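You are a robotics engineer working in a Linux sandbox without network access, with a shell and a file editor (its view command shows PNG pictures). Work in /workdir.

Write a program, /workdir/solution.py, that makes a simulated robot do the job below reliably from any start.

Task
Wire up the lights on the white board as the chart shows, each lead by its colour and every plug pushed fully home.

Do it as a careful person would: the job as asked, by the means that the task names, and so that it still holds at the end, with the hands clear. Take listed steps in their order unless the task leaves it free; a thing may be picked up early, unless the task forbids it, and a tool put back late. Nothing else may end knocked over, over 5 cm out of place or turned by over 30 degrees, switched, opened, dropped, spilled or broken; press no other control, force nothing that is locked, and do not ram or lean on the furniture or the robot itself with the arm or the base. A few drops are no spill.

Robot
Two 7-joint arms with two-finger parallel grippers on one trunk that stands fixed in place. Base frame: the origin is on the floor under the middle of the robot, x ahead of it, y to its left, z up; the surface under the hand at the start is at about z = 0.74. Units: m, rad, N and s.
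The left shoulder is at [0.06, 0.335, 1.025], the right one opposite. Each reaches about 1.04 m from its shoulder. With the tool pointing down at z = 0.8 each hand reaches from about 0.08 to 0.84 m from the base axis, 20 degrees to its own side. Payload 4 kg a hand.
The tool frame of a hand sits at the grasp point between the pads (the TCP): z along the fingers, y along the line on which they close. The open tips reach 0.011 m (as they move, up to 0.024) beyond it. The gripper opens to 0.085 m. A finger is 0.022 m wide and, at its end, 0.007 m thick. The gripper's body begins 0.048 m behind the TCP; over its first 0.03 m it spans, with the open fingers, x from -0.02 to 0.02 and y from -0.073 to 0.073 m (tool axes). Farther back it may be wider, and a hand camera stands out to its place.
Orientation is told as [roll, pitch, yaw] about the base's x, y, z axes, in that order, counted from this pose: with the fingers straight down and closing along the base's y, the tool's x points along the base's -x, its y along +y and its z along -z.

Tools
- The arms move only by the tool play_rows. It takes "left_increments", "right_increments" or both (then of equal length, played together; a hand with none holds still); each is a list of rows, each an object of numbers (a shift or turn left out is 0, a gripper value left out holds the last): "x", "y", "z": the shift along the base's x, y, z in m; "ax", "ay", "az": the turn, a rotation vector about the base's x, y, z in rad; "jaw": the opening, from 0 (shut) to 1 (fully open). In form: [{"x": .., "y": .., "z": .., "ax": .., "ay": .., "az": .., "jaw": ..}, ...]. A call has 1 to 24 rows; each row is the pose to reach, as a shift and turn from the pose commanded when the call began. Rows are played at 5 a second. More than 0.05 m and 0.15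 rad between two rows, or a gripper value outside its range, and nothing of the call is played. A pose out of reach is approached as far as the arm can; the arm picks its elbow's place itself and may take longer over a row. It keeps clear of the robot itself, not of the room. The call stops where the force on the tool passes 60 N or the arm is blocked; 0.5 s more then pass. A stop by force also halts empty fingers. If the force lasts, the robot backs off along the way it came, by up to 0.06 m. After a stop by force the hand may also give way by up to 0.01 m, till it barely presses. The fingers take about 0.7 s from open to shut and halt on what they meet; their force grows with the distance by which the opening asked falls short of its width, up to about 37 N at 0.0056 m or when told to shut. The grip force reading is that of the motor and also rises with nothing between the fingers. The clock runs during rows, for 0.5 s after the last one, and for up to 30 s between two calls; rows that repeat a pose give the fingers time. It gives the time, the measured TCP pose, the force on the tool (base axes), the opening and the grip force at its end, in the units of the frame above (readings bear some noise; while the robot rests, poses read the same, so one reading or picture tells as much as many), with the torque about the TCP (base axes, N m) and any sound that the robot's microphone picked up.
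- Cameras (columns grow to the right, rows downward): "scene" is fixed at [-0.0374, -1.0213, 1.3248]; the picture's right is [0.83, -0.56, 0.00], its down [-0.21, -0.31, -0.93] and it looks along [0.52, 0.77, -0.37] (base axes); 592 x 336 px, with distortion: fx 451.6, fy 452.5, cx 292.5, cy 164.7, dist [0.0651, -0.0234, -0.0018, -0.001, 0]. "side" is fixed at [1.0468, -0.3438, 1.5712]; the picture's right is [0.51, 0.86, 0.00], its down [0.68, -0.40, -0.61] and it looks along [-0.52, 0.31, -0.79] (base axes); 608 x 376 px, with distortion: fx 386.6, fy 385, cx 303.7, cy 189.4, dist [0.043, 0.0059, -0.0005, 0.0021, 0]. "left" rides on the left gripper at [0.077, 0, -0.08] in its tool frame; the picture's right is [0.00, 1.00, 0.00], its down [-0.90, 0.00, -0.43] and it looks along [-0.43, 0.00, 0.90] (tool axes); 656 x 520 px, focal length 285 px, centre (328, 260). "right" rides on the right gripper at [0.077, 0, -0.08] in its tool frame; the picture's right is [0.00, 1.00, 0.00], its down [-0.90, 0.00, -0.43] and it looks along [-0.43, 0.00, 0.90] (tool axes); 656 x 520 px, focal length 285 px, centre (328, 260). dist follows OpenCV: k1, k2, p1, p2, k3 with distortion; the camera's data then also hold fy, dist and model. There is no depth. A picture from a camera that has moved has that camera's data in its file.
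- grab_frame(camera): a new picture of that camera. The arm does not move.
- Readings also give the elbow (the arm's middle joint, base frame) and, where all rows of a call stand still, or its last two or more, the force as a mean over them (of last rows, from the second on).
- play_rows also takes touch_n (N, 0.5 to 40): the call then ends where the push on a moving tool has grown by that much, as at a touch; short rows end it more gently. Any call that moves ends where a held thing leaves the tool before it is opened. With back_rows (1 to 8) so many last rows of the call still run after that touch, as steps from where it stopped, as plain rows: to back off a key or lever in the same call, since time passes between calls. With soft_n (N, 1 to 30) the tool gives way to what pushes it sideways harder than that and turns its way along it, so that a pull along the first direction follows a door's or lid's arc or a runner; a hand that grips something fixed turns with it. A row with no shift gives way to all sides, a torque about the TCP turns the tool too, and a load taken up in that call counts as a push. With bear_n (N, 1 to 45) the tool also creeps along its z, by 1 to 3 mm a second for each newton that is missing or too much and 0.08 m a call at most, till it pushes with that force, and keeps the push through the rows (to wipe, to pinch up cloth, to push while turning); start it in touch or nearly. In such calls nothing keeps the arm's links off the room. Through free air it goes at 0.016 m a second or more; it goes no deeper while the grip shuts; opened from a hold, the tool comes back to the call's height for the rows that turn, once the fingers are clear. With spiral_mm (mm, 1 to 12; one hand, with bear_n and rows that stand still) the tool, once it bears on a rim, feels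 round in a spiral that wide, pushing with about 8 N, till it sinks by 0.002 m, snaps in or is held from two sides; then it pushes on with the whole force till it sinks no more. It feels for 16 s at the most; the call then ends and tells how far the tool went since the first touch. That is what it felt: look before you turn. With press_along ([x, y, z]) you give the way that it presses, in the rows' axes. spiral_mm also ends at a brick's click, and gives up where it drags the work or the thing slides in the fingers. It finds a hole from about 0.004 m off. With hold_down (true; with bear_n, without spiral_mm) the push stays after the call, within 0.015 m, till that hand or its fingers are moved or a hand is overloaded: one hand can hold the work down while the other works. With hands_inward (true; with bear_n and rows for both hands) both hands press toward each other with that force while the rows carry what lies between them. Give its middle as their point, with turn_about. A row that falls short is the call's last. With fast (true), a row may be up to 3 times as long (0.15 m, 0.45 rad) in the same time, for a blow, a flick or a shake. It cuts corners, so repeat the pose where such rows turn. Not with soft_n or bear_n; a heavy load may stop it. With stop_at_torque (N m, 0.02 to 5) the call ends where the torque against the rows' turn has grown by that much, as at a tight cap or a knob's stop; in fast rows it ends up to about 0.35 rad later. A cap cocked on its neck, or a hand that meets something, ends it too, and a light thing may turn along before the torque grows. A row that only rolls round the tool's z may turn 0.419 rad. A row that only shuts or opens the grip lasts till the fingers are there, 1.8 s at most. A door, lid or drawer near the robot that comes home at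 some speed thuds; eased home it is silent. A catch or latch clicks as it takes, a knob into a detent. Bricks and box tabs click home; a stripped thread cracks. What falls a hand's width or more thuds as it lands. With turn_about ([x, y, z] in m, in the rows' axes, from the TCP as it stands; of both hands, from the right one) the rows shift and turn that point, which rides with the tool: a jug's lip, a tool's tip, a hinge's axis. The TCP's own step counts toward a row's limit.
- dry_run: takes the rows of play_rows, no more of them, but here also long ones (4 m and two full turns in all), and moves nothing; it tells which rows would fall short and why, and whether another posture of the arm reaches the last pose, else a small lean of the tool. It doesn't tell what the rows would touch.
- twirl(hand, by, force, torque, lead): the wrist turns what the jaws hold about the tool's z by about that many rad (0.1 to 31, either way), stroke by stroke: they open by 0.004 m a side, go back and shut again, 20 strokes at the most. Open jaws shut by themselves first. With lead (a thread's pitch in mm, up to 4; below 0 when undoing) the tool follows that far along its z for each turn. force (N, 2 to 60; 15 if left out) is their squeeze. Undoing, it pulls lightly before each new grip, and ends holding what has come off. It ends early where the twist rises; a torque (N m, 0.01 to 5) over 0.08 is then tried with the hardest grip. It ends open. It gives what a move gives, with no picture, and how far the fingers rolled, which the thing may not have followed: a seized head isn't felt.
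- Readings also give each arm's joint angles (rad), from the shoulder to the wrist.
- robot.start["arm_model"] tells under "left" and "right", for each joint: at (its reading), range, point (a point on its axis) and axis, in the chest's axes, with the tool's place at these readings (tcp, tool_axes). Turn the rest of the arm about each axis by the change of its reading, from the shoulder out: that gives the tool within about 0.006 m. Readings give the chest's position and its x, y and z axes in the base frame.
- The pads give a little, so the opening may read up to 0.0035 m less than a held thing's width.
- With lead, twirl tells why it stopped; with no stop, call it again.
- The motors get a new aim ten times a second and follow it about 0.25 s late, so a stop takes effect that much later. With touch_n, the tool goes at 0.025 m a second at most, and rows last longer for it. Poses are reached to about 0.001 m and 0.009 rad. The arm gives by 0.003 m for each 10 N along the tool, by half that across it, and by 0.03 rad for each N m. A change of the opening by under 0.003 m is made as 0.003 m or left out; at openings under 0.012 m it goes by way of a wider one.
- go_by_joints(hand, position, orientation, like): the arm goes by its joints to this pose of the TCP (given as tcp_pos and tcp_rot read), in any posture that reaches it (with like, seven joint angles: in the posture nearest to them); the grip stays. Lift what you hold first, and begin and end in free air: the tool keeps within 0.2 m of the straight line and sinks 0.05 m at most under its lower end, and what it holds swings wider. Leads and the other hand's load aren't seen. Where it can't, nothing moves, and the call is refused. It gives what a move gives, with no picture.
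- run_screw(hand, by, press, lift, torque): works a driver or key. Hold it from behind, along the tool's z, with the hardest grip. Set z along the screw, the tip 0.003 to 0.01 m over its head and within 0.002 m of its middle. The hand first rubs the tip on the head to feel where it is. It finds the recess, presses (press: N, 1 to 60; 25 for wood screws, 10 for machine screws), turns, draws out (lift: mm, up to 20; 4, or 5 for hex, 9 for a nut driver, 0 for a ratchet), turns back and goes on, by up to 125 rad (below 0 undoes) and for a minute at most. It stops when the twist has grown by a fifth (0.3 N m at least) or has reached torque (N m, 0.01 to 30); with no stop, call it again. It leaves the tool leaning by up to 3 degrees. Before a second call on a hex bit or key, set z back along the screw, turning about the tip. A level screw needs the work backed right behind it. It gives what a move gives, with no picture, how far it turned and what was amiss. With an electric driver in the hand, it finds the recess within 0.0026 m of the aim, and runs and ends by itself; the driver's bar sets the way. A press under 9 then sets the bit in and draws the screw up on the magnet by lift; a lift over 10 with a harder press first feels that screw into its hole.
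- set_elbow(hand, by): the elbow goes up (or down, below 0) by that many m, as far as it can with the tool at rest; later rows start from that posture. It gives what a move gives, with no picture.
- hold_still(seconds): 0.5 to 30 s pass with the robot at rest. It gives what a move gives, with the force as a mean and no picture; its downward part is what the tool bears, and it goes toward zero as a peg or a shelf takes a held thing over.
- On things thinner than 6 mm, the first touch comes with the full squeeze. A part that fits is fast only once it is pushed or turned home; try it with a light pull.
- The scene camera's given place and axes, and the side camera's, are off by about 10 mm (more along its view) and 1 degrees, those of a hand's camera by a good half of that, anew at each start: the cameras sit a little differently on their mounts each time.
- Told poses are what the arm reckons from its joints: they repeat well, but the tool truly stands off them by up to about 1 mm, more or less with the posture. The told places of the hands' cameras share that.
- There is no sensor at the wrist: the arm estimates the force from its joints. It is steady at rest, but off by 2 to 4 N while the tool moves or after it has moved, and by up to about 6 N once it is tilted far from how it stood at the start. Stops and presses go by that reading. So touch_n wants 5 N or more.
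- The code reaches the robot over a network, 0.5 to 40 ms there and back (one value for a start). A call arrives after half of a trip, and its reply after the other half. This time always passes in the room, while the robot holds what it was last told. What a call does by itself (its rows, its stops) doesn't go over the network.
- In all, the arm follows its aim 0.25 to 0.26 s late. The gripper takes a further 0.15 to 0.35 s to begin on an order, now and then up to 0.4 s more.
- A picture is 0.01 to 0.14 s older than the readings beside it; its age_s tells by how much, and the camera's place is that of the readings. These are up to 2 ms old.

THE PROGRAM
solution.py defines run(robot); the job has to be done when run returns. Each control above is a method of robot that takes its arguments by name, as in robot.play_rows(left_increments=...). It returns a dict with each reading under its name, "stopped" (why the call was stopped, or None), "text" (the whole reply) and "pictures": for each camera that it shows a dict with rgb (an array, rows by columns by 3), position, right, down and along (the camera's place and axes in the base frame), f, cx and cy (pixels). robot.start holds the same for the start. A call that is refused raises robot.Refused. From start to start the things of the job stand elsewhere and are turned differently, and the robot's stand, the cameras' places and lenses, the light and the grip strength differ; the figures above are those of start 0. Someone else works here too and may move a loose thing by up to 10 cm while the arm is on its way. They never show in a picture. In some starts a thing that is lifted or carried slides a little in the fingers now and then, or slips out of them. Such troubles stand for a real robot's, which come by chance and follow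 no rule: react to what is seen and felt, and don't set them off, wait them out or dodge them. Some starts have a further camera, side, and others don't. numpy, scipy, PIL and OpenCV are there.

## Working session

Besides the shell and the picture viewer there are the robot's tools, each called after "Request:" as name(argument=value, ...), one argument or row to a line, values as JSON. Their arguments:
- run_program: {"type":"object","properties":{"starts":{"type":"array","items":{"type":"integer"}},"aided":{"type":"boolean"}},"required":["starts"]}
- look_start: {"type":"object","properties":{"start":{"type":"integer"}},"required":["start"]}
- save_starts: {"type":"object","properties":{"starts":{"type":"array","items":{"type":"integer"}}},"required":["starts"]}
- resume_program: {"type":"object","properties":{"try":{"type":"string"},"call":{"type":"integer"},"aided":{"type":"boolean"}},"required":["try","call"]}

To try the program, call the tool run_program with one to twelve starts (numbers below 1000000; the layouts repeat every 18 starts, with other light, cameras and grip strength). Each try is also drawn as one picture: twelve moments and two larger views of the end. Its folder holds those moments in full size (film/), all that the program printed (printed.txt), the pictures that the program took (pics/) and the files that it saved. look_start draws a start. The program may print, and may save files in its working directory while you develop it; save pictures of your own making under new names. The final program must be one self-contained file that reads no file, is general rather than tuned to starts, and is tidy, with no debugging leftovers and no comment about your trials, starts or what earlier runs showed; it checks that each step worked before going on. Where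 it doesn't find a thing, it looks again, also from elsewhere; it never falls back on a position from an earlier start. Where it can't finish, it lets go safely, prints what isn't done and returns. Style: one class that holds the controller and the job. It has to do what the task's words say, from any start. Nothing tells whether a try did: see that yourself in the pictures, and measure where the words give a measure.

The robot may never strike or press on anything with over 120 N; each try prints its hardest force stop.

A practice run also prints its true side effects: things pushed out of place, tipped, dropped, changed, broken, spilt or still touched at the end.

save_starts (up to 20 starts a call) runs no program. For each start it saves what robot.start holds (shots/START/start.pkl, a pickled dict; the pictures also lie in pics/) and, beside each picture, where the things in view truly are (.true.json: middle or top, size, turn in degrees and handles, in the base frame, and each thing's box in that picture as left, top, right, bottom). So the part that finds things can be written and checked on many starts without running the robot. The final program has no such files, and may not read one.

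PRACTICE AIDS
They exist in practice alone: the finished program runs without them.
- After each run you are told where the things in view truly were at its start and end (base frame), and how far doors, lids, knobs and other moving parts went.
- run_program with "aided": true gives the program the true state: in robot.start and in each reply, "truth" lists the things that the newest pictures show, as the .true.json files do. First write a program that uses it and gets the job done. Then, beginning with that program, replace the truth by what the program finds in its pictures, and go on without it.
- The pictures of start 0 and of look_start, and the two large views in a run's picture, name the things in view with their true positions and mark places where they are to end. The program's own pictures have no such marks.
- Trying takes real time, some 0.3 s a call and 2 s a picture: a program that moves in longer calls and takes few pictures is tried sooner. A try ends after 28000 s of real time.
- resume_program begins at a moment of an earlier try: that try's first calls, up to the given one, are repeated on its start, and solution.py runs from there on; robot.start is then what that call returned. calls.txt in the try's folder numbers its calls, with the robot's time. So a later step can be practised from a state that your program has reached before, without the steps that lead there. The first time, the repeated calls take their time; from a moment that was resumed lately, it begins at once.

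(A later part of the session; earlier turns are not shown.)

View /workdir/v/scene0.png

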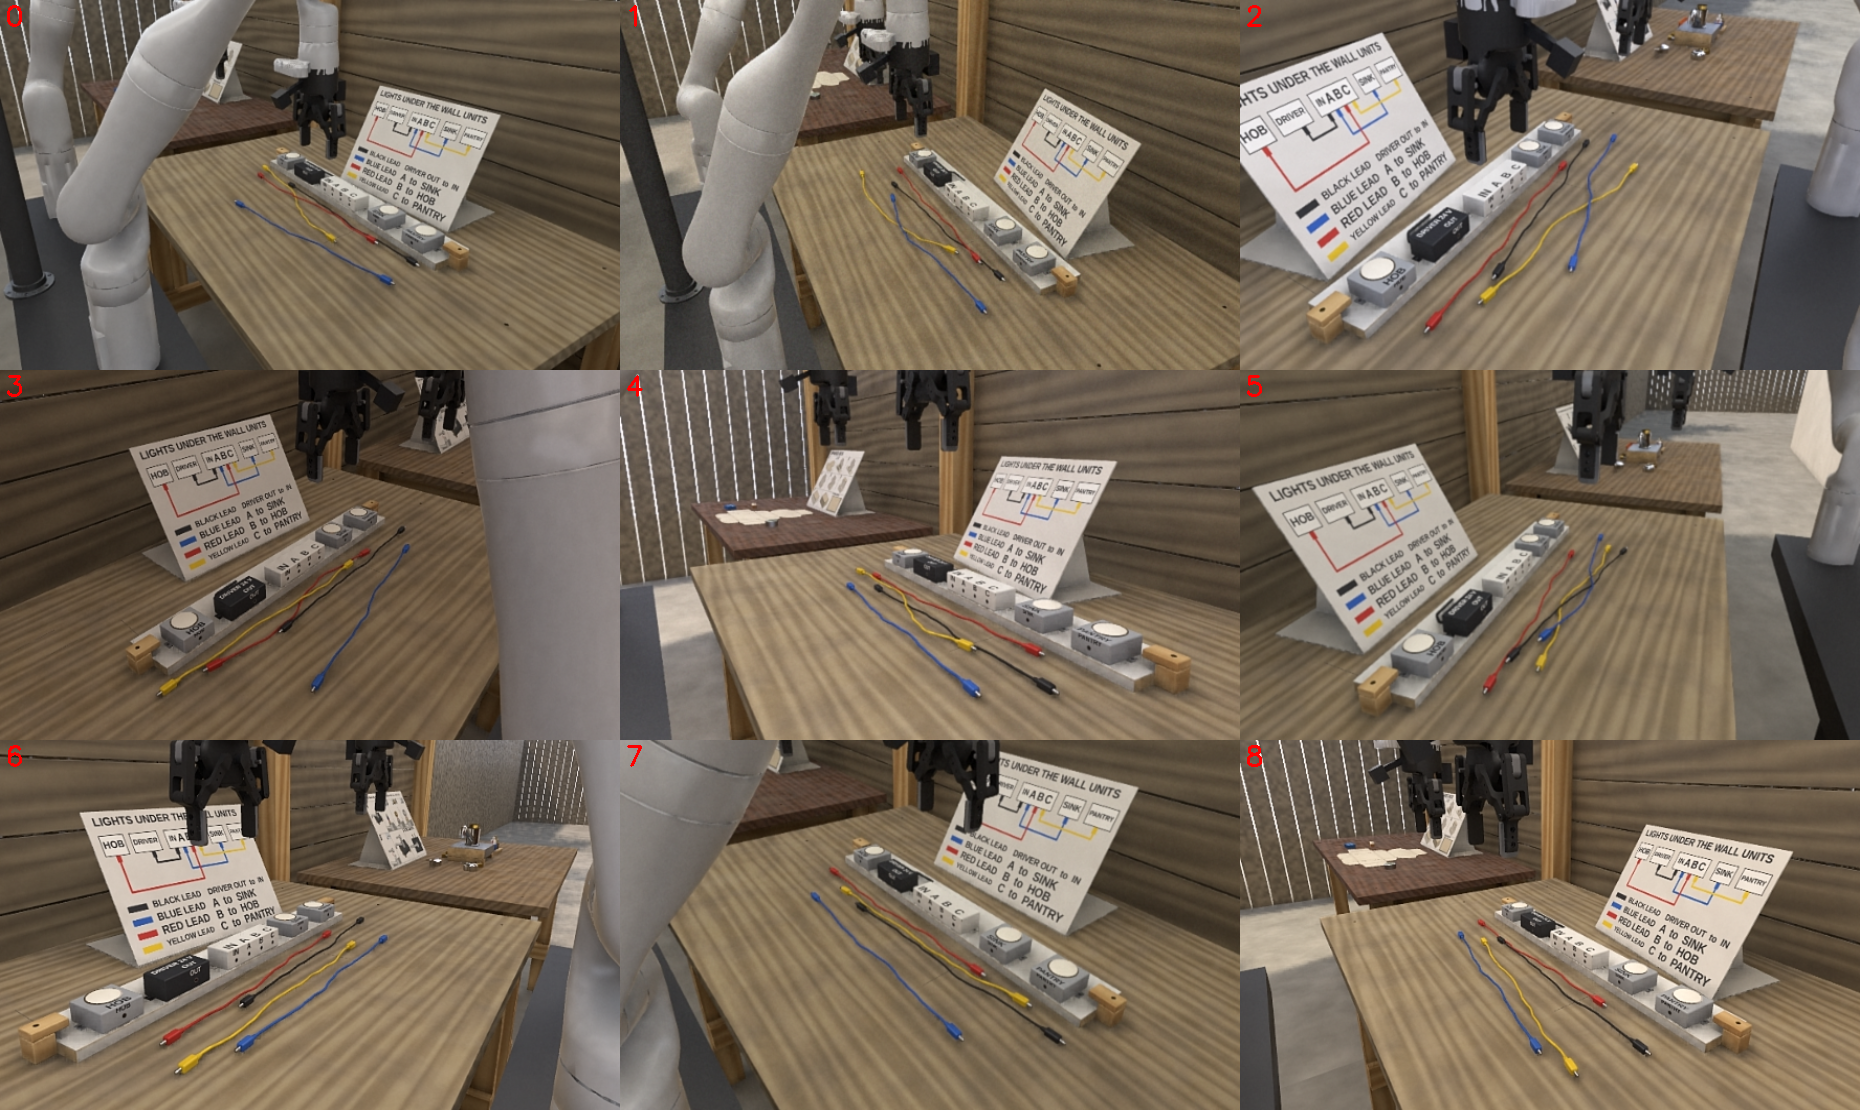

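View /workdir/v/scene1.png

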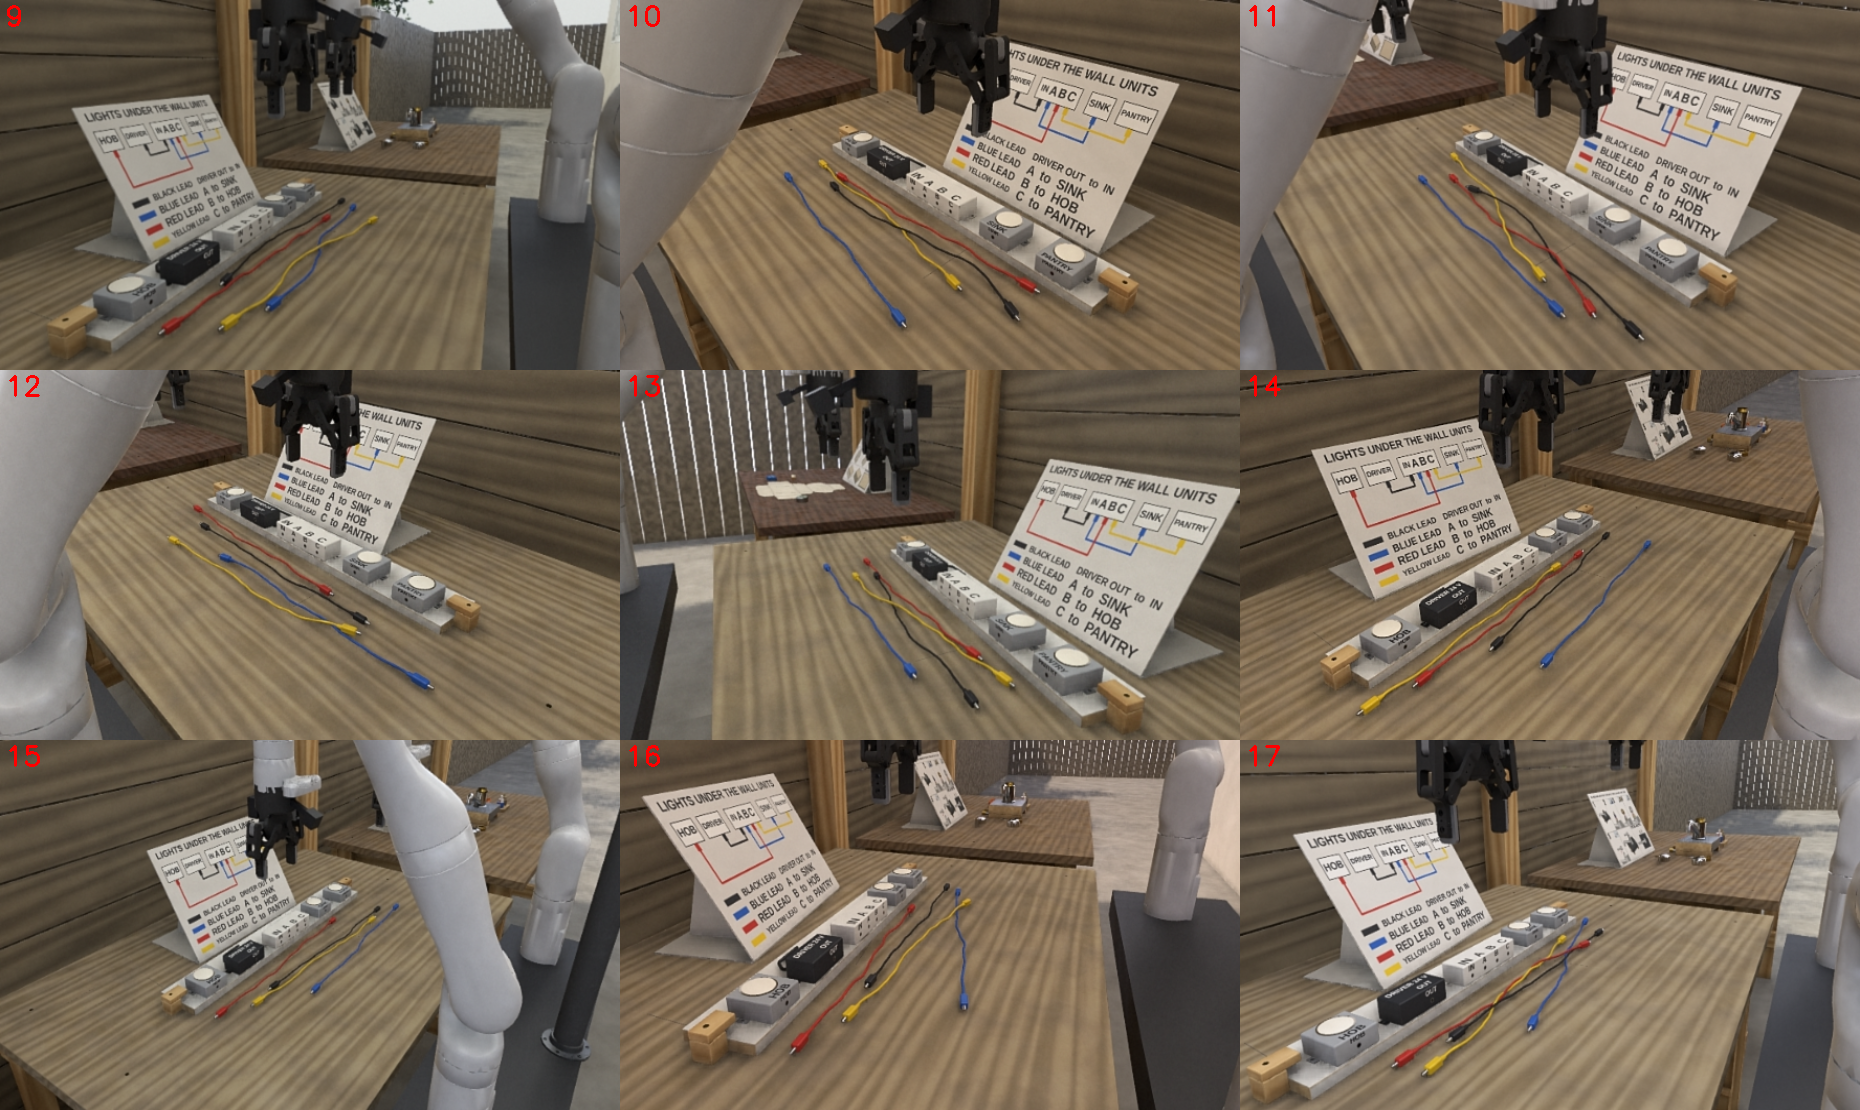

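View /workdir/v/right0.png

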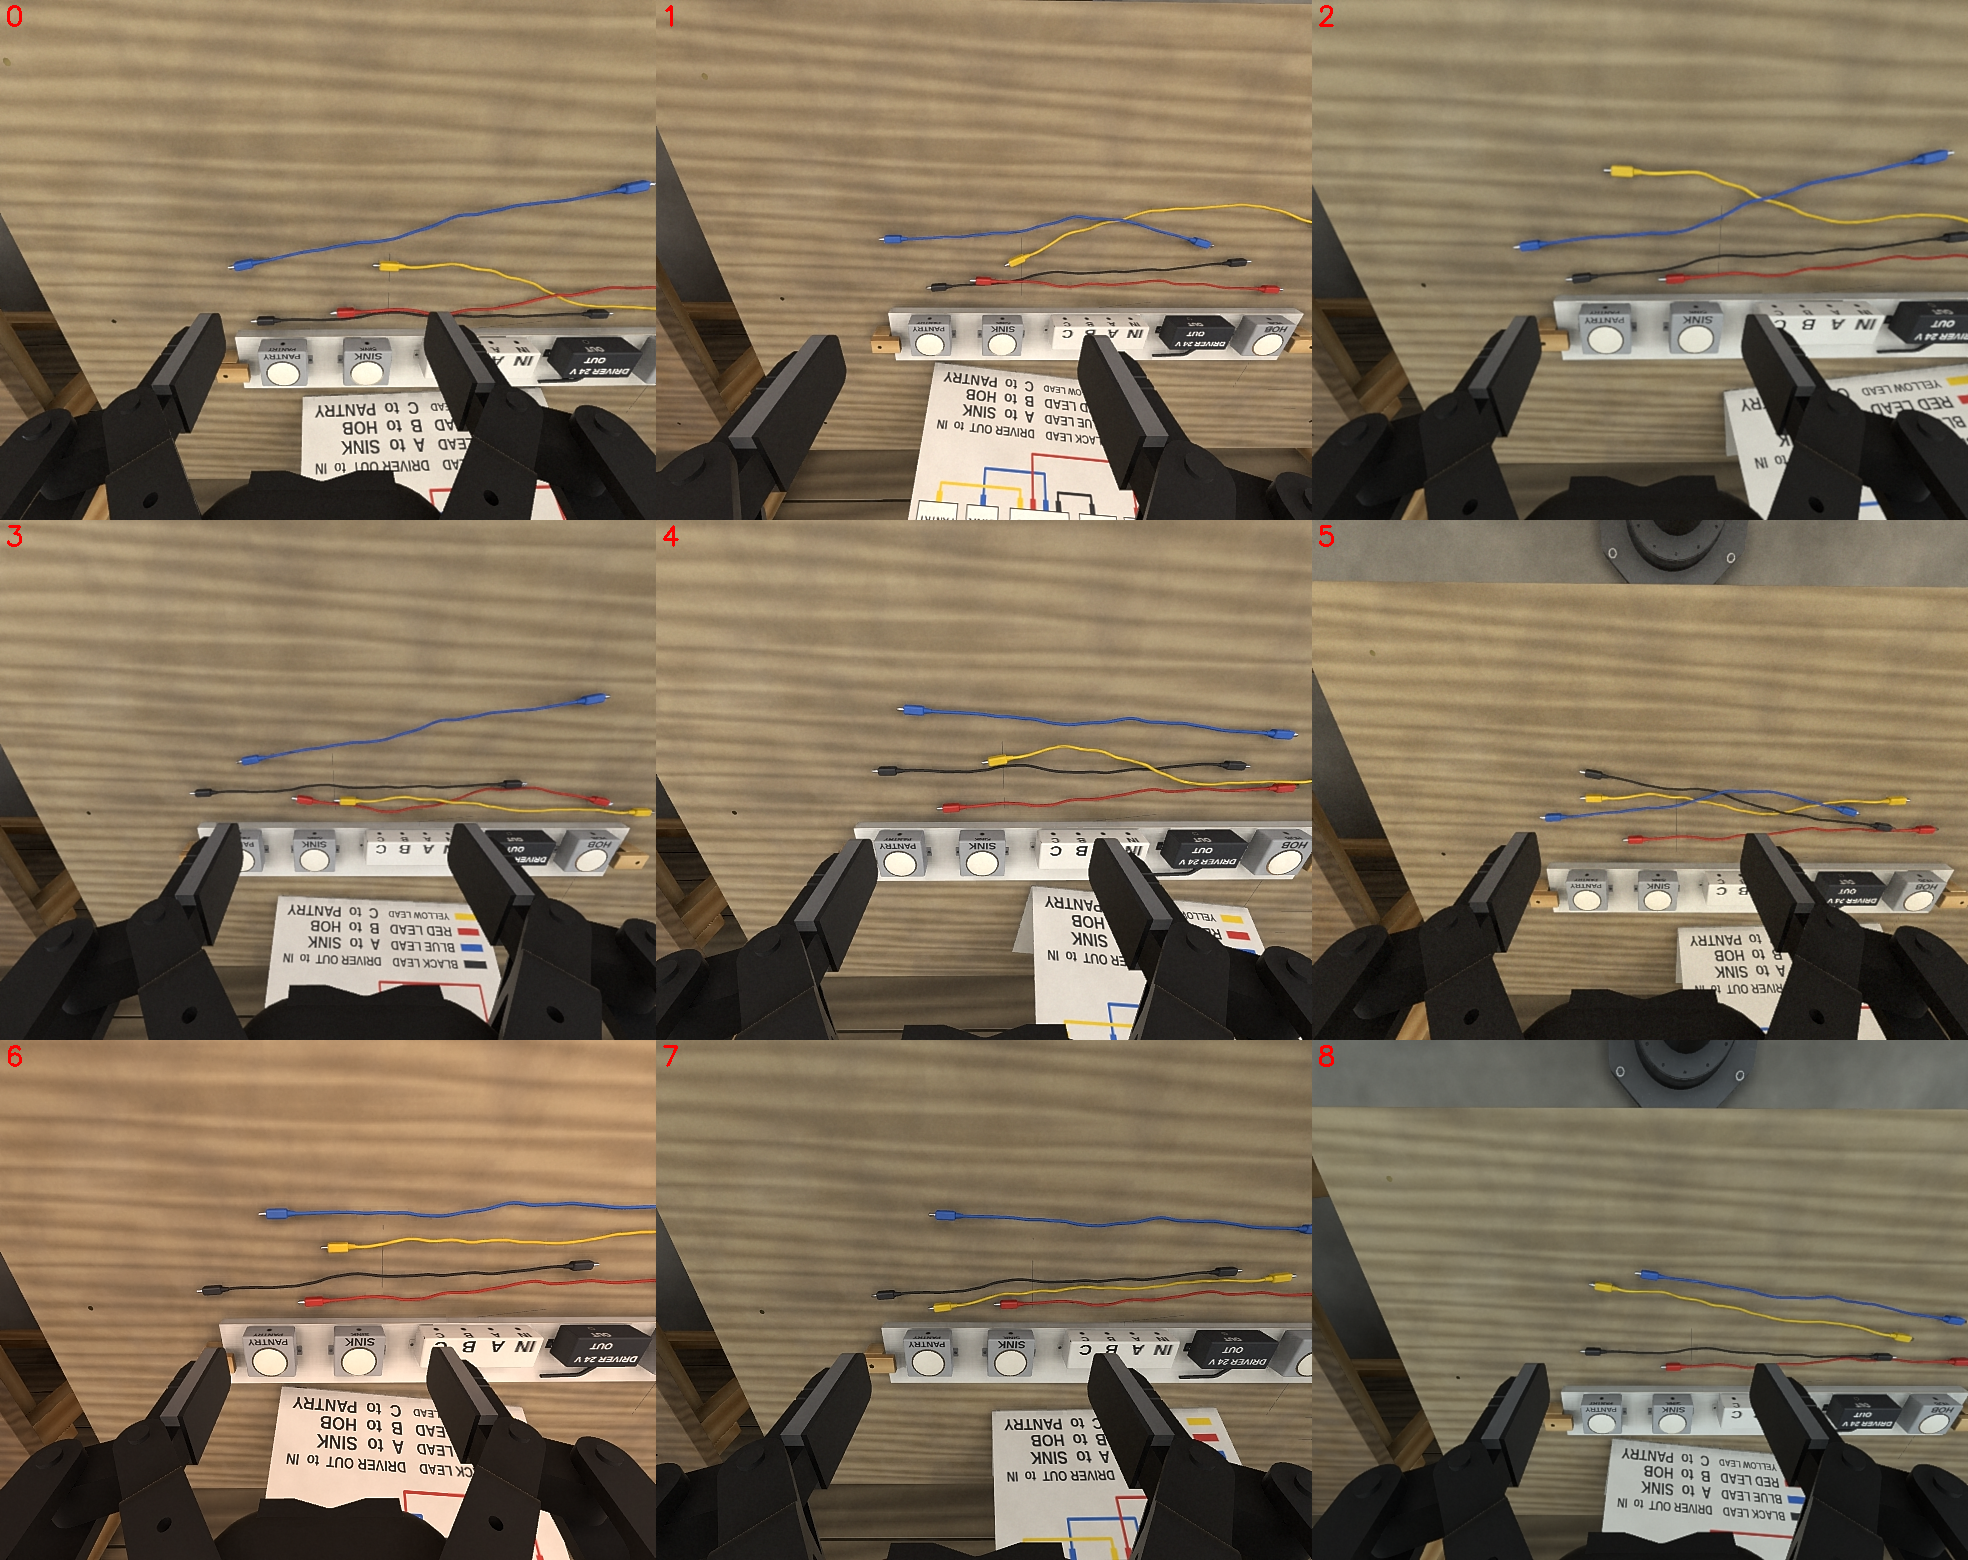

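```bash
cd /workdir; cat > tab.py <<'E'
import pickle,json,numpy as np,glob
from scipy.spatial.transform import Rotation as Ro
np.set_printoptions(precision=4,suppress=True,linewidth=200)
R0=np.diag([-1.,1,-1])
for s in range(18):
    d=pickle.load(open(f'shots/{s}/start.pkl','rb'))
    print('==',s,list(d['pictures']), d['chest position'])
    for h in ('left','right'):
        p=d['pictures'][h]; R=Ro.from_euler('xyz',d[h+'_tcp_rot']).as_matrix()@R0
        print(h,np.array(d[h+'_tcp_pos']),np.array(d[h+'_tcp_rot']),'cam',R.T@(p['position']-d[h+'_tcp_pos']),R.T@p['along'],R.T@p['right'],p['f'],p['rgb'].shape,p.get('dist'))
    T={}
    for f in glob.glob(f'shots/{s}/pics/*.true.json'):
        for t in json.load(open(f))['things']:
            T[(t['name'],tuple(t['centre']))]=t
    print('   ',' '.join(f"{k[0][:3]}({k[1][0]:.3f},{k[1][1]:.3f},{k[1][2]:.3f})" for k in sorted(T) if 'plug' in k[0]), [k for k in T if 'plug' not in k[0] and 'lead' not in k[0]])
E
python3 tab.py
```

```text
== 0 ['scene', 'right', 'left', 'side'] [0.0001, -0.0001, 1.0248]
left [0.4333 0.153  1.0901] [0. 0. 0.] cam [ 0.0767 -0.0003 -0.0789] [-0.4296 -0.0002  0.903 ] [-0.0001  1.      0.0002] 285.3 (520, 656, 3) None
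right [ 0.4671 -0.2785  1.014 ] [ 0.    -0.002  0.   ] cam [ 0.0777  0.001  -0.0803] [-0.4291  0.0001  0.9033] [-0.0008  1.     -0.0005] 285.3 (520, 656, 3) None
    bla(0.653,0.131,0.746) bla(0.661,-0.372,0.746) blu(0.462,0.100,0.746) blu(0.566,-0.393,0.746) red(0.607,0.249,0.746) red(0.647,-0.251,0.746) yel(0.569,-0.193,0.746) yel(0.652,0.299,0.746) []
== 1 ['scene', 'right', 'left', 'side'] [0.0001, 0.0002, 1.0247]
left [0.4932 0.2283 1.0691] [0. 0. 0.] cam [ 0.0771  0.0003 -0.0794] [-0.4296 -0.0007  0.903 ] [-0.0006  1.      0.0004] 285.3 (520, 656, 3) None
right [ 0.4073 -0.2145  1.1046] [ 0.    -0.002  0.   ] cam [ 0.0778 -0.0001 -0.0802] [-0.4292 -0.0005  0.9032] [-0.0013  1.     -0.0001] 285.3 (520, 656, 3) None
    bla(0.538,0.221,0.746) bla(0.587,-0.280,0.746) blu(0.498,-0.347,0.746) blu(0.503,0.149,0.746) red(0.574,-0.203,0.746) red(0.590,0.300,0.746) yel(0.472,0.335,0.746) yel(0.536,-0.148,0.746) []
== 2 ['scene', 'right', 'left', 'side'] [-0.0001, -0.0001, 1.0249]
left [0.478  0.259  1.0249] [0.    0.    0.002] cam [ 0.077  -0.     -0.0792] [-0.43    0.0008  0.9029] [ 0.0004  1.     -0.0008] 285.3 (520, 656, 3) None
right [ 0.4844 -0.246   1.0139] [0. 0. 0.] cam [ 0.0783  0.     -0.0801] [-0.4295  0.0012  0.903 ] [ 0.0008  1.     -0.0009] 285.3 (520, 656, 3) None
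    bla(0.544,0.171,0.746) bla(0.602,-0.329,0.746) blu(0.444,0.096,0.746) blu(0.552,-0.392,0.746) red(0.569,0.305,0.746) red(0.604,-0.197,0.746) yel(0.457,-0.267,0.746) yel(0.529,0.226,0.746) []
== 3 ['scene', 'right', 'left', 'side'] [0.0001, -0.0001, 1.0247]
left [0.448  0.1032 1.0817] [0. 0. 0.] cam [ 0.0771 -0.0002 -0.0792] [-0.4314  0.0004  0.9022] [ 0.0006  1.     -0.0002] 285.3 (520, 656, 3) None
right [ 0.4185 -0.1919  1.0748] [ 0.002 -0.002  0.   ] cam [ 0.0774 -0.0008 -0.0802] [-0.4307  0.0005  0.9026] [ 0.0001  1.     -0.0004] 285.3 (520, 656, 3) None
    bla(0.554,0.102,0.746) bla(0.572,-0.402,0.746) blu(0.419,0.177,0.746) blu(0.513,-0.318,0.746) red(0.585,-0.236,0.746) red(0.586,0.258,0.746) yel(0.586,-0.165,0.746) yel(0.608,0.338,0.746) []
== 4 ['scene', 'right', 'left', 'side'] [-0.0001, -0.0001, 1.0248]
left [0.5099 0.1885 1.0503] [0.    0.    0.002] cam [ 0.077   0.0001 -0.0794] [-0.4296  0.0002  0.903 ] [0.0009 1.     0.0001] 285.3 (520, 656, 3) None
right [ 0.4969 -0.2193  1.0473] [ 0.002 -0.002  0.002] cam [ 0.0758  0.     -0.0802] [-0.4285 -0.0001  0.9036] [0.0007 1.     0.0003] 285.3 (520, 656, 3) None
    bla(0.583,0.146,0.746) bla(0.591,-0.357,0.746) blu(0.503,-0.309,0.746) blu(0.536,0.193,0.746) red(0.619,0.235,0.746) red(0.653,-0.268,0.746) yel(0.574,-0.198,0.746) yel(0.603,0.295,0.746) []
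== 5 ['scene', 'right', 'left', 'side'] [0.0001, -0.0001, 1.0248]
left [0.5012 0.3768 1.0801] [0.    0.    0.002] cam [ 0.0768 -0.0001 -0.0794] [-0.4305  0.0011  0.9026] [ 0.0001  1.     -0.0011] 285.3 (520, 656, 3) None
right [ 0.4477 -0.1048  1.0719] [0. 0. 0.] cam [ 0.076  -0.0003 -0.0802] [-0.4304  0.0009  0.9026] [ 0.0008  1.     -0.0006] 285.3 (520, 656, 3) None
    bla(0.552,-0.176,0.746) bla(0.648,0.317,0.746) blu(0.617,0.246,0.746) blu(0.632,-0.249,0.746) red(0.654,0.393,0.746) red(0.677,-0.110,0.746) yel(0.594,-0.178,0.746) yel(0.597,0.320,0.746) []
== 6 ['scene', 'right', 'left', 'side'] [0.0, 0.0001, 1.0248]
left [0.4886 0.2374 1.0211] [0. 0. 0.] cam [ 0.0767 -0.0001 -0.0794] [-0.4291  0.001   0.9032] [ 0.0014  1.     -0.0004] 285.3 (520, 656, 3) None
right [ 0.4999 -0.2135  1.0246] [0. 0. 0.] cam [ 0.0776 -0.0003 -0.08  ] [-0.4297  0.0012  0.903 ] [ 0.0006  1.     -0.001 ] 285.3 (520, 656, 3) None
    bla(0.550,0.128,0.746) bla(0.584,-0.374,0.746) blu(0.474,0.227,0.746) blu(0.481,-0.276,0.746) red(0.571,0.269,0.746) red(0.603,-0.233,0.746) yel(0.507,0.303,0.746) yel(0.524,-0.200,0.746) [('wiring chart', (0.882, -0.094, 0.873))]
== 7 ['scene', 'right', 'left', 'side'] [0.0001, 0.0, 1.0247]
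left [0.4283 0.1674 1.0688] [0. 0. 0.] cam [ 0.0769  0.0002 -0.0794] [-0.4298  0.0008  0.903 ] [ 0.0003  1.     -0.0007] 285.3 (520, 656, 3) None
right [ 0.4755 -0.2644  1.0625] [ 0.     0.002 -0.002] cam [ 0.0765  0.0014 -0.0801] [-0.4306  0.0004  0.9025] [0.0009 1.     0.    ] 285.3 (520, 656, 3) None
    bla(0.544,0.093,0.746) bla(0.583,-0.409,0.746) blu(0.466,-0.312,0.746) blu(0.483,0.191,0.746) red(0.579,0.281,0.746) red(0.598,-0.222,0.746) yel(0.553,0.177,0.746) yel(0.603,-0.324,0.746) []
== 8 ['scene', 'right', 'left', 'side'] [-0.0, 0.0, 1.0248]
left [0.4849 0.2454 1.033 ] [0. 0. 0.] cam [ 0.0768 -0.0003 -0.0793] [-0.4304  0.0005  0.9027] [ 0.0009  1.     -0.0002] 285.3 (520, 656, 3) None
right [ 0.4427 -0.1251  1.0684] [0. 0. 0.] cam [ 0.0763 -0.001  -0.0801] [-0.4297  0.0002  0.903 ] [0.0006 1.     0.    ] 285.3 (520, 656, 3) None
    bla(0.652,-0.209,0.746) bla(0.663,0.295,0.746) blu(0.512,-0.114,0.746) blu(0.590,0.384,0.746) red(0.673,0.434,0.746) red(0.685,-0.069,0.746) yel(0.532,-0.184,0.746) yel(0.622,0.311,0.746) []
== 9 ['scene', 'right', 'left', 'side'] [0.0001, -0.0, 1.0249]
left [0.4682 0.276  1.026 ] [0. 0. 0.] cam [ 0.0772 -0.0002 -0.0792] [-0.4291  0.0002  0.9033] [ 0.      1.     -0.0002] 285.3 (520, 656, 3) None
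right [ 0.5296 -0.1213  1.0246] [ 0.002 -0.002  0.002] cam [ 0.0771 -0.0007 -0.0803] [-0.4289  0.0004  0.9034] [ 0.0003  1.     -0.0003] 285.3 (520, 656, 3) None
    bla(0.568,-0.245,0.746) bla(0.604,0.253,0.746) blu(0.494,0.294,0.746) blu(0.523,-0.204,0.746) red(0.557,-0.103,0.746) red(0.598,0.400,0.746) yel(0.453,-0.129,0.746) yel(0.528,0.363,0.746) [('wiring chart', (0.866, 0.032, 0.873))]
== 10 ['scene', 'right', 'left', 'side'] [0.0001, -0.0, 1.0249]
left [0.4238 0.1782 1.082 ] [-0.002  0.     0.002] cam [ 0.0769 -0.0002 -0.0793] [-0.4325  0.0018  0.9016] [ 0.0013  1.     -0.0013] 285.3 (520, 656, 3) None
right [ 0.462  -0.2871  1.0518] [-0.002 -0.002  0.   ] cam [ 0.0776 -0.0005 -0.0803] [-0.4311  0.0014  0.9023] [ 0.0006  1.     -0.0013] 285.3 (520, 656, 3) None
    bla(0.539,0.156,0.746) bla(0.548,-0.338,0.746) blu(0.410,-0.238,0.746) blu(0.482,0.260,0.746) red(0.573,0.182,0.746) red(0.609,-0.321,0.746) yel(0.524,-0.237,0.746) yel(0.573,0.263,0.746) []
== 11 ['scene', 'right', 'left', 'side'] [-0.0001, 0.0, 1.0249]
left [0.4252 0.1752 1.0767] [0. 0. 0.] cam [ 0.0769  0.0002 -0.0792] [-0.4321 -0.0006  0.9018] [0.0001 1.     0.0007] 285.3 (520, 656, 3) None
right [ 0.4956 -0.2222  1.0226] [0. 0. 0.] cam [ 0.0773  0.0009 -0.0805] [-0.4314 -0.001   0.9022] [-0.0003  1.      0.001 ] 285.3 (520, 656, 3) None
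    bla(0.527,-0.349,0.746) bla(0.554,0.144,0.748) blu(0.466,-0.248,0.746) blu(0.486,0.255,0.746) red(0.507,-0.278,0.746) red(0.545,0.218,0.746) yel(0.495,-0.169,0.746) yel(0.602,0.318,0.746) [('wiring chart', (0.874, -0.117, 0.873))]
== 12 ['scene', 'right', 'left', 'side'] [-0.0, -0.0001, 1.0247]
left [0.4455 0.111  1.059 ] [0.    0.002 0.   ] cam [ 0.077  -0.0002 -0.0793] [-0.4315  0.0007  0.9021] [-0.0005  1.     -0.0009] 285.3 (520, 656, 3) None
right [ 0.4705 -0.2724  1.0305] [0. 0. 0.] cam [ 0.0764 -0.001  -0.0802] [-0.4306  0.      0.9025] [-0.0014  1.     -0.0006] 285.3 (520, 656, 3) None
    bla(0.551,0.200,0.746) bla(0.559,-0.304,0.746) blu(0.501,0.036,0.746) blu(0.513,-0.466,0.746) red(0.576,-0.199,0.746) red(0.593,0.304,0.746) yel(0.457,0.182,0.746) yel(0.521,-0.313,0.746) []
== 13 ['scene', 'right', 'left', 'side'] [-0.0002, -0.0001, 1.0248]
left [0.5051 0.2001 1.023 ] [0. 0. 0.] cam [ 0.0766  0.0001 -0.0792] [-0.432   0.      0.9018] [-0.0004  1.     -0.0002] 285.3 (520, 656, 3) None
right [ 0.485  -0.244   1.0191] [0.    0.    0.002] cam [ 0.0765  0.0008 -0.0802] [-0.431   0.0004  0.9024] [-0.0002  1.     -0.0006] 285.3 (520, 656, 3) None
    bla(0.578,-0.321,0.746) bla(0.600,0.181,0.746) blu(0.503,0.280,0.746) blu(0.525,-0.223,0.746) red(0.607,0.285,0.746) red(0.640,-0.217,0.746) yel(0.553,0.195,0.746) yel(0.647,-0.297,0.746) []
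== 14 ['scene', 'right', 'left', 'side'] [-0.0002, 0.0001, 1.0247]
left [0.4519 0.301  1.0912] [0.    0.002 0.   ] cam [ 0.0773 -0.0002 -0.0789] [-0.4313 -0.0004  0.9022] [-0.0002  1.      0.0003] 285.3 (520, 656, 3) None
right [ 0.4361 -0.147   1.0708] [ 0.    -0.002  0.   ] cam [ 0.0783  0.0003 -0.0803] [-0.4296 -0.0015  0.9031] [-0.0009  1.      0.0012] 285.3 (520, 656, 3) None
    bla(0.539,0.277,0.746) bla(0.592,-0.223,0.746) blu(0.442,0.264,0.746) blu(0.483,-0.238,0.746) red(0.578,0.411,0.746) red(0.596,-0.092,0.746) yel(0.600,0.493,0.746) yel(0.607,-0.011,0.746) []
== 15 ['scene', 'right', 'left', 'side'] [-0.0, -0.0001, 1.0247]
left [0.4811 0.253  1.077 ] [0. 0. 0.] cam [ 0.0769  0.0004 -0.0792] [-0.4302  0.0008  0.9027] [-0.001   1.     -0.0014] 285.3 (520, 656, 3) None
right [ 0.4376 -0.1419  1.082 ] [ 0.    -0.002  0.   ] cam [ 0.0771  0.0016 -0.0802] [-0.4303 -0.0003  0.9027] [-0.0026  1.     -0.0009] 285.3 (520, 656, 3) None
    bla(0.531,-0.315,0.746) bla(0.552,0.188,0.746) blu(0.462,0.141,0.746) blu(0.489,-0.362,0.746) red(0.588,0.334,0.746) red(0.608,-0.169,0.746) yel(0.513,-0.244,0.746) yel(0.545,0.258,0.746) []
== 16 ['scene', 'right', 'left', 'side'] [0.0001, -0.0001, 1.0249]
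left [0.5048 0.2018 1.0409] [0. 0. 0.] cam [ 0.0771  0.     -0.0794] [-0.4313 -0.0013  0.9022] [-0.0003  1.      0.0014] 285.3 (520, 656, 3) None
right [ 0.4195 -0.1882  1.1125] [ 0.002  0.002 -0.001] cam [ 0.0766  0.0008 -0.0802] [-0.432  -0.002   0.9018] [-0.0006  1.      0.0018] 285.3 (520, 656, 3) None
    bla(0.568,0.162,0.746) bla(0.573,-0.342,0.746) blu(0.409,0.176,0.746) blu(0.535,-0.311,0.746) red(0.592,0.336,0.746) red(0.610,-0.167,0.746) yel(0.498,-0.242,0.746) yel(0.559,0.256,0.746) []
== 17 ['scene', 'right', 'left', 'side'] [0.0, -0.0, 1.0249]
left [0.4696 0.2735 1.0465] [0.    0.    0.002] cam [ 0.0771  0.0001 -0.0794] [-0.4293 -0.0003  0.9031] [-0.001   1.     -0.0002] 285.3 (520, 656, 3) None
right [ 0.441  -0.1302  1.1092] [ 0.    -0.002  0.001] cam [ 0.078   0.0007 -0.0804] [-0.4287 -0.0006  0.9035] [0.0009 1.     0.001 ] 285.3 (520, 656, 3) None
    bla(0.549,-0.270,0.746) bla(0.563,0.233,0.747) blu(0.478,0.152,0.746) blu(0.614,-0.332,0.746) red(0.547,-0.184,0.746) red(0.589,0.312,0.746) yel(0.541,0.307,0.746) yel(0.607,-0.190,0.746) []
```

```bash
cd /workdir; cat > solution.py <<'E'
import numpy as np, time, pickle
from scipy.spatial.transform import Rotation as Ro
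R0=np.diag([-1.,1,-1])
class C:
    def __init__(s,robot):
        s.r=robot; s.last=robot.start; s.log=[]
        s.p={h:np.array(robot.start[h+'_tcp_pos']) for h in('left','right')}
        s.R={h:Ro.from_euler('xyz',robot.start[h+'_tcp_rot']) for h in('left','right')}
    def go(s,h,p,rpy=(0,0,0),jaw=None,**k):
        R=Ro.from_euler('xyz',rpy); d=np.array(p)-s.p[h]; w=(R*s.R[h].inv()).as_rotvec()
        n=int(max(1,np.ceil(np.linalg.norm(d)/0.04),np.ceil(np.linalg.norm(w)/0.13)))
        rows=[]
        for i in range(1,n+1):
            r=dict(zip(('x','y','z','ax','ay','az'),map(float,np.r_[d,w]*i/n)))
            if jaw is not None: r['jaw']=jaw
            rows.append(r)
        rows.append(rows[-1])
        t=time.time()
        o=s.r.play_rows(**{h+'_increments':rows},**k)
        s.p[h]=np.array(p); s.R[h]=R
        print('go',h,p,rpy,o[h+'_tcp_pos'],o[h+'_tcp_rot'],o[h+'_width'],o['stopped'],list(o['pictures']),o['clock'],round(time.time()-t,2))
        s.last=o
        return o
    def pic(s,h):
        t=time.time()
        o=s.r.grab_frame(camera=h)
        print('pic',h,round(time.time()-t,2),o.get('clock'))
        s.log.append((h,o,s.last))
        return o
def run(robot):
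    c=C(robot)
    print(dir(robot))
    o=c.go('right',(0.60,-0.25,0.90)); print(o['text']); print(o.keys())
    o=c.pic('right'); print(o['text']); print(o.keys())
    for y in (-0.32,-0.2,-0.05):
        c.go('right',(0.66,y,0.82)); c.pic('right')
    c.go('right',(0.64,-0.05,0.80),(0,-0.6,0)); c.pic('right')
    c.go('right',(0.64,-0.2,0.80),(0,-0.6,0)); c.pic('right')
    c.go('right',(0.55,-0.2,0.85),(0,0,0)); 
    c.go('right',(0.569,-0.193,0.79),(0,0,-1.57),jaw=0.4); c.pic('right')
    c.go('right',(0.569,-0.193,0.79),(0,0,-1.57),jaw=0.14); c.go('right',(0.569,-0.193,0.79),(0,0,-1.57),jaw=0.14); c.pic('right')
    c.go('right',(0.569,-0.193,0.79),(0,0,-1.57),jaw=0.0); c.go('right',(0.569,-0.193,0.79),(0,0,-1.57),jaw=0.0); c.pic('right')
    c.go('right',(0.5,-0.3,0.95),(0,0,0),jaw=1)
    for y in (0.25,0.12,0.0):
        c.go('left',(0.66,y,0.82)); c.pic('left')
    c.go('left',(0.64,0.12,0.80),(0,-0.6,0)); c.pic('left')
    pickle.dump(c.log,open('log.pkl','wb'))
E
```

```text
(no output)
```

Request:
run_program(
  starts=[0],
  aided=true,
)

```text
start 0: the program ran to its end; ended at 32 s after 30 calls; force stops 0; side effects: none; picture: runs/002_start0/film.png
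truly, at the start (base frame, m): black lead middle [0.657, -0.121, 0.743]; black plug middle [0.653, 0.131, 0.746], turned 40.0 degrees; black plug middle [0.661, -0.372, 0.746], turned -162.0 degrees; blue lead middle [0.514, -0.147, 0.743]; blue plug middle [0.462, 0.1, 0.746], turned -119.0 degrees; blue plug middle [0.566, -0.393, 0.746], turned -125.0 degrees; red lead middle [0.631, -0.001, 0.744]; red plug middle [0.607, 0.249, 0.746], turned 170.0 degrees; red plug middle [0.647, -0.251, 0.746], turned -14.0 degrees; yellow lead middle [0.612, 0.053, 0.743]; yellow plug middle [0.652, 0.299, 0.746], turned -131.0 degrees; yellow plug middle [0.569, -0.193, 0.746], turned -94.0 degrees
truly, at the end (base frame, m): black lead middle [0.657, -0.121, 0.743]; black plug middle [0.653, 0.131, 0.746], turned 40.0 degrees; black plug middle [0.661, -0.372, 0.746], turned -162.0 degrees; blue lead middle [0.514, -0.147, 0.743]; blue plug middle [0.462, 0.1, 0.746], turned -119.0 degrees; blue plug middle [0.566, -0.393, 0.746], turned -125.0 degrees; red lead middle [0.631, -0.001, 0.744]; red plug middle [0.607, 0.249, 0.746], turned 170.0 degrees; red plug middle [0.647, -0.251, 0.746], turned -14.0 degrees; yellow lead middle [0.612, 0.053, 0.743]; yellow plug middle [0.652, 0.299, 0.746], turned -131.0 degrees; yellow plug middle [0.569, -0.193, 0.746], turned -94.0 degrees; wiring chart middle [0.918, -0.109, 0.873], turned -87.0 degrees
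', 'text', 'clock', 'left_tcp_pos', 'left_tcp_rot', 'left_contact_force', 'left_ft_torque', 'left_width', 'left_gripper_force', 'left_joint angles', 'left_elbow', 'right_tcp_pos', 'right_tcp_rot', 'right_contact_force', 'right_ft_torque', 'right_width', 'right_gripper_force', 'right_joint angles', 'right_elbow', "right joints allow a turn about the tool's z of", 'chest position', 'chest axes', 'truth', 'pictures'])
pic right 0.6 None
taken
dict_keys(['stopped', 'text', 'taken', 'truth', 'pictures'])
go right (0.66, -0.32, 0.82) (0, 0, 0) [0.6596, -0.3207, 0.8194] [0.002, 0.0, 0.0] 0.0851 None [] 3.3 0.45
pic right 0.53 None
go right (0.66, -0.2, 0.82) (0, 0, 0) [0.66, -0.2001, 0.8197] [0.0, -0.002, 0.0] 0.0851 None [] 4.8 0.39
pic right 0.56 None
go right (0.66, -0.05, 0.82) (0, 0, 0) [0.6594, -0.0502, 0.8196] [0.0, -0.002, 0.0] 0.0851 None [] 6.5 0.54
pic right 0.72 None
go right (0.64, -0.05, 0.8) (0, -0.6, 0) [0.6397, -0.0496, 0.8006] [0.0, -0.598, -0.003] 0.0851 None [] 8.5 0.63
pic right 0.53 None
go right (0.64, -0.2, 0.8) (0, -0.6, 0) [0.6392, -0.2, 0.8002] [0.0, -0.598, -0.003] 0.0851 None [] 10.0 0.41
pic right 0.43 None
go right (0.55, -0.2, 0.85) (0, 0, 0) [0.5499, -0.1994, 0.8501] [0.0, 0.0, -0.001] 0.0851 None [] 12.4 0.64
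go right (0.569, -0.193, 0.79) (0, 0, -1.57) [0.5686, -0.1929, 0.7896] [-0.005, 0.0, -1.567] 0.0343 None [] 15.7 1.06
pic right 0.65 None
go right (0.569, -0.193, 0.79) (0, 0, -1.57) [0.5685, -0.193, 0.7896] [-0.005, 0.0, -1.566] 0.0115 None [] 17.1 0.33
go right (0.569, -0.193, 0.79) (0, 0, -1.57) [0.5685, -0.193, 0.7897] [-0.005, 0.0, -1.566] 0.0115 None [] 18.0 0.25
pic right 0.74 None
go right (0.569, -0.193, 0.79) (0, 0, -1.57) [0.5685, -0.193, 0.7896] [-0.005, 0.0, -1.566] 0.0 None [] 19.4 0.36
go right (0.569, -0.193, 0.79) (0, 0, -1.57) [0.5685, -0.193, 0.7896] [-0.005, 0.0, -1.566] 0.0 None [] 20.3 0.28
pic right 0.5 None
go right (0.5, -0.3, 0.95) (0, 0, 0) [0.4992, -0.3002, 0.9502] [-0.004, 0.0, 0.0] 0.0851 None [] 23.6 0.85
go left (0.66, 0.25, 0.82) (0, 0, 0) [0.6606, 0.2495, 0.8192] [0.0, 0.002, 0.0] 0.0851 None [] 26.4 0.88
pic left 0.65 None
go left (0.66, 0.12, 0.82) (0, 0, 0) [0.6599, 0.1193, 0.8195] [0.002, 0.0, 0.0] 0.0851 None [] 27.9 0.41
pic left 0.5 None
go left (0.66, 0.0, 0.82) (0, 0, 0) [0.6603, -0.0003, 0.8196] [0.0, 0.0, 0.0] 0.0851 None [] 29.4 0.49
pic left 0.71 None
go left (0.64, 0.12, 0.8) (0, -0.6, 0) [0.6404, 0.1196, 0.8] [-0.003, -0.599, 0.004] 0.0851 None [] 31.6 0.71
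pic left 0.51 None
```

```bash
cd /workdir; ls -R runs/002_start0 | head -80; head -c 2500 runs/002_start0/printed.txt; cat runs/002_start0/calls.txt | head -8 | cut -c1-300
cat > mont.py <<'E'
import cv2,numpy as np,sys
def mont(files,out,cols=3,crop=None,scale=1.0):
    ims=[]
    for f in files:
        im=cv2.imread(f) if isinstance(f,str) else f
        if crop: im=im[crop[1]:crop[3],crop[0]:crop[2]]
        if scale!=1: im=cv2.resize(im,None,fx=scale,fy=scale,interpolation=cv2.INTER_CUBIC if scale>1 else cv2.INTER_AREA)
        im=im.copy()
        if isinstance(f,str): cv2.putText(im,f.split('/')[-1][:-4],(4,16),0,0.55,(0,0,255),2)
        ims.append(im)
    H=max(i.shape[0] for i in ims);W=max(i.shape[1] for i in ims)
    ims=[cv2.copyMakeBorder(i,0,H-i.shape[0],0,W-i.shape[1],0) for i in ims]
    cols=min(cols,len(ims))
    while len(ims)%cols: ims.append(np.zeros_like(ims[0]))
    cv2.imwrite(out,np.vstack([np.hstack(ims[i:i+cols]) for i in range(0,len(ims),cols)]))
if __name__=='__main__':
    import argparse
    a=argparse.ArgumentParser();a.add_argument('f',nargs='+');a.add_argument('-o',default='v/m.png');a.add_argument('-c',type=int,default=3);a.add_argument('-s',type=float,default=1);a.add_argument('-r',type=int,nargs=4)
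    a=a.parse_args(); mont(a.f,a.o,a.c,a.r,a.s)
E
```

```text
runs/002_start0:
calls.txt
film
film.png
log.pkl
pics
printed.txt
solution.py

runs/002_start0/film:
00_0s.png
01_7s.png
02_7s.png
03_12s.png
04_12s.png
05_18s.png
06_18s.png
07_24s.png
08_24s.png
09_29s.png
10_29s.png
11_32s.png

runs/002_start0/pics:
000_left.json
000_left.png
000_right.json
000_right.png
000_scene.json
000_scene.png
000_side.json
000_side.png
002_right.json
002_right.png
004_right.json
004_right.png
006_right.json
006_right.png
009_right.json
009_right.png
011_right.json
011_right.png
013_right.json
013_right.png
017_right.json
017_right.png
021_right.json
021_right.png
024_right.json
024_right.png
028_left.json
028_left.png
030_left.json
030_left.png
033_left.json
033_left.png
035_left.json
035_left.png
['Refused', '__class__', '__delattr__', '__dict__', '__dir__', '__doc__', '__eq__', '__firstlineno__', '__format__', '__ge__', '__getattr__', '__getattribute__', '__getstate__', '__gt__', '__hash__', '__init__', '__init_subclass__', '__le__', '__lt__', '__module__', '__ne__', '__new__', '__reduce__', '__reduce_ex__', '__repr__', '__setattr__', '__sizeof__', '__static_attributes__', '__str__', '__subclasshook__', '__weakref__', '_answer', '_n', 'start']
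go right (0.6, -0.25, 0.9) (0, 0, 0) [0.5991, -0.2502, 0.8996] [0.0, 0.0, 0.0] 0.0851 None [] 1.8 0.56
clock: 1.8
left_tcp_pos: [0.4334, 0.153, 1.0901]
left_tcp_rot: [0.0, 0.0, 0.0]
left_contact_force: [0.0, 0.0, 0.2]
left_ft_torque: [0.06, 0.04, -0.06]
left_width: 0.0851
left_gripper_force: 0.1
left_joint angles: [0.059, 0.284, -0.522, 1.422, 0.141, 1.471, 2.562]
left_elbow: [0.1749, 0.329, 1.43]
right_tcp_pos: [0.5991, -0.2502, 0.8996]
right_tcp_rot: [0.0, 0.0, 0.0]
right_contact_force: [-0.8, 0.9, 0.1]
right_ft_torque: [-0.21, -0.13, -0.01]
right_width: 0.0851
right_gripper_force: 0.0
right_joint angles: [-0.353, 0.93, -1.059, 1.337, 0.805, 1.326, 2.431]
right_elbow: [0.37, -0.453, 1.281]
right joints allow a turn about the tool's z of: [6.283, -0.698]
chest position: [0.0001, -0.0001, 1.0248]
chest axes: [[1.0, 0.0001, 0.0], [-0.0001, 1.0, 0.0], [0.0, 0.0, 1.0]]
dict_keys(['stopped', 'text', 'clock', 'left_tcp_pos', 'left_tcp_rot', 'left_contact_force', 'left_ft_torque', 'left_width', 'left_gripper_force', 'left_joint angles', 'left_elbow', 'right_tcp_pos', 'right_tcp_rot', 'right_contact_force', 'right_ft_torque', 'right_width', 'right_gripper_force', 'right_joint angles', 'right_elbow', "right joints allow a turn about the tool's z of", 'chest position', 'chest axes', 'truth', 'pictures'])
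pic right 0.6 None
taken
dict_keys(['stopped', 'text', 'taken', 'truth', 'pictures'])
go right (0.66, -0.32, 0.82) (0, 0, 0) [0.6596, -0.3207, 0.8194] [0.002, 0.0, 0.0] 0.0851 None [] 3.3 0.45
pic right 0.53 None
go right (0.66, -0.2, 0.82) (0, 0, 0) [0.66, -0.2001, 0.8197] [0.0, -0.002, 0.0] 0.0851 None [] 4.8 0.39
pic right 0.56 None
go right (0.66, -0.05, 0.82) (0, 0, 0) [0.6594, -0.0502, 0.8196] [0.0, -0.002, 0.0] 0.0851 None [] 6.5 0.54
pic right 0.72 None
go right (0.64, -0.05, 0.8) (0, -0.6, 0) [0.6397, -0.0496, 0.8006] [0.0, -0.598, -0.003] 0.0851 None [] 8.5 0.63
pic right 0.53 None
go right (0.64, -0.2, 0.8) (0, -0.6, 0) [0.6392, -0.2, 0.8002] [0.0, -0.598, -0.003] 0.0851 None [] 10.0 0.41
pic right 0.43 No1 1.8 s play_rows
2 1.8 s grab_frame
3 3.3 s play_rows
4 3.3 s grab_frame
5 4.8 s play_rows
6 4.8 s grab_frame
7 6.5 s play_rows
8 6.5 s grab_frame
```

```bash
cd /workdir; P=runs/002_start0/pics; python3 mont.py $P/00[469]_right.png $P/01[13]_right.png $P/017_right.png -o v/m.png;  python3 mont.py $P/02[14]_right.png $P/0[23]*_left.png -o v/m2.png
```

```text
(no output)
```

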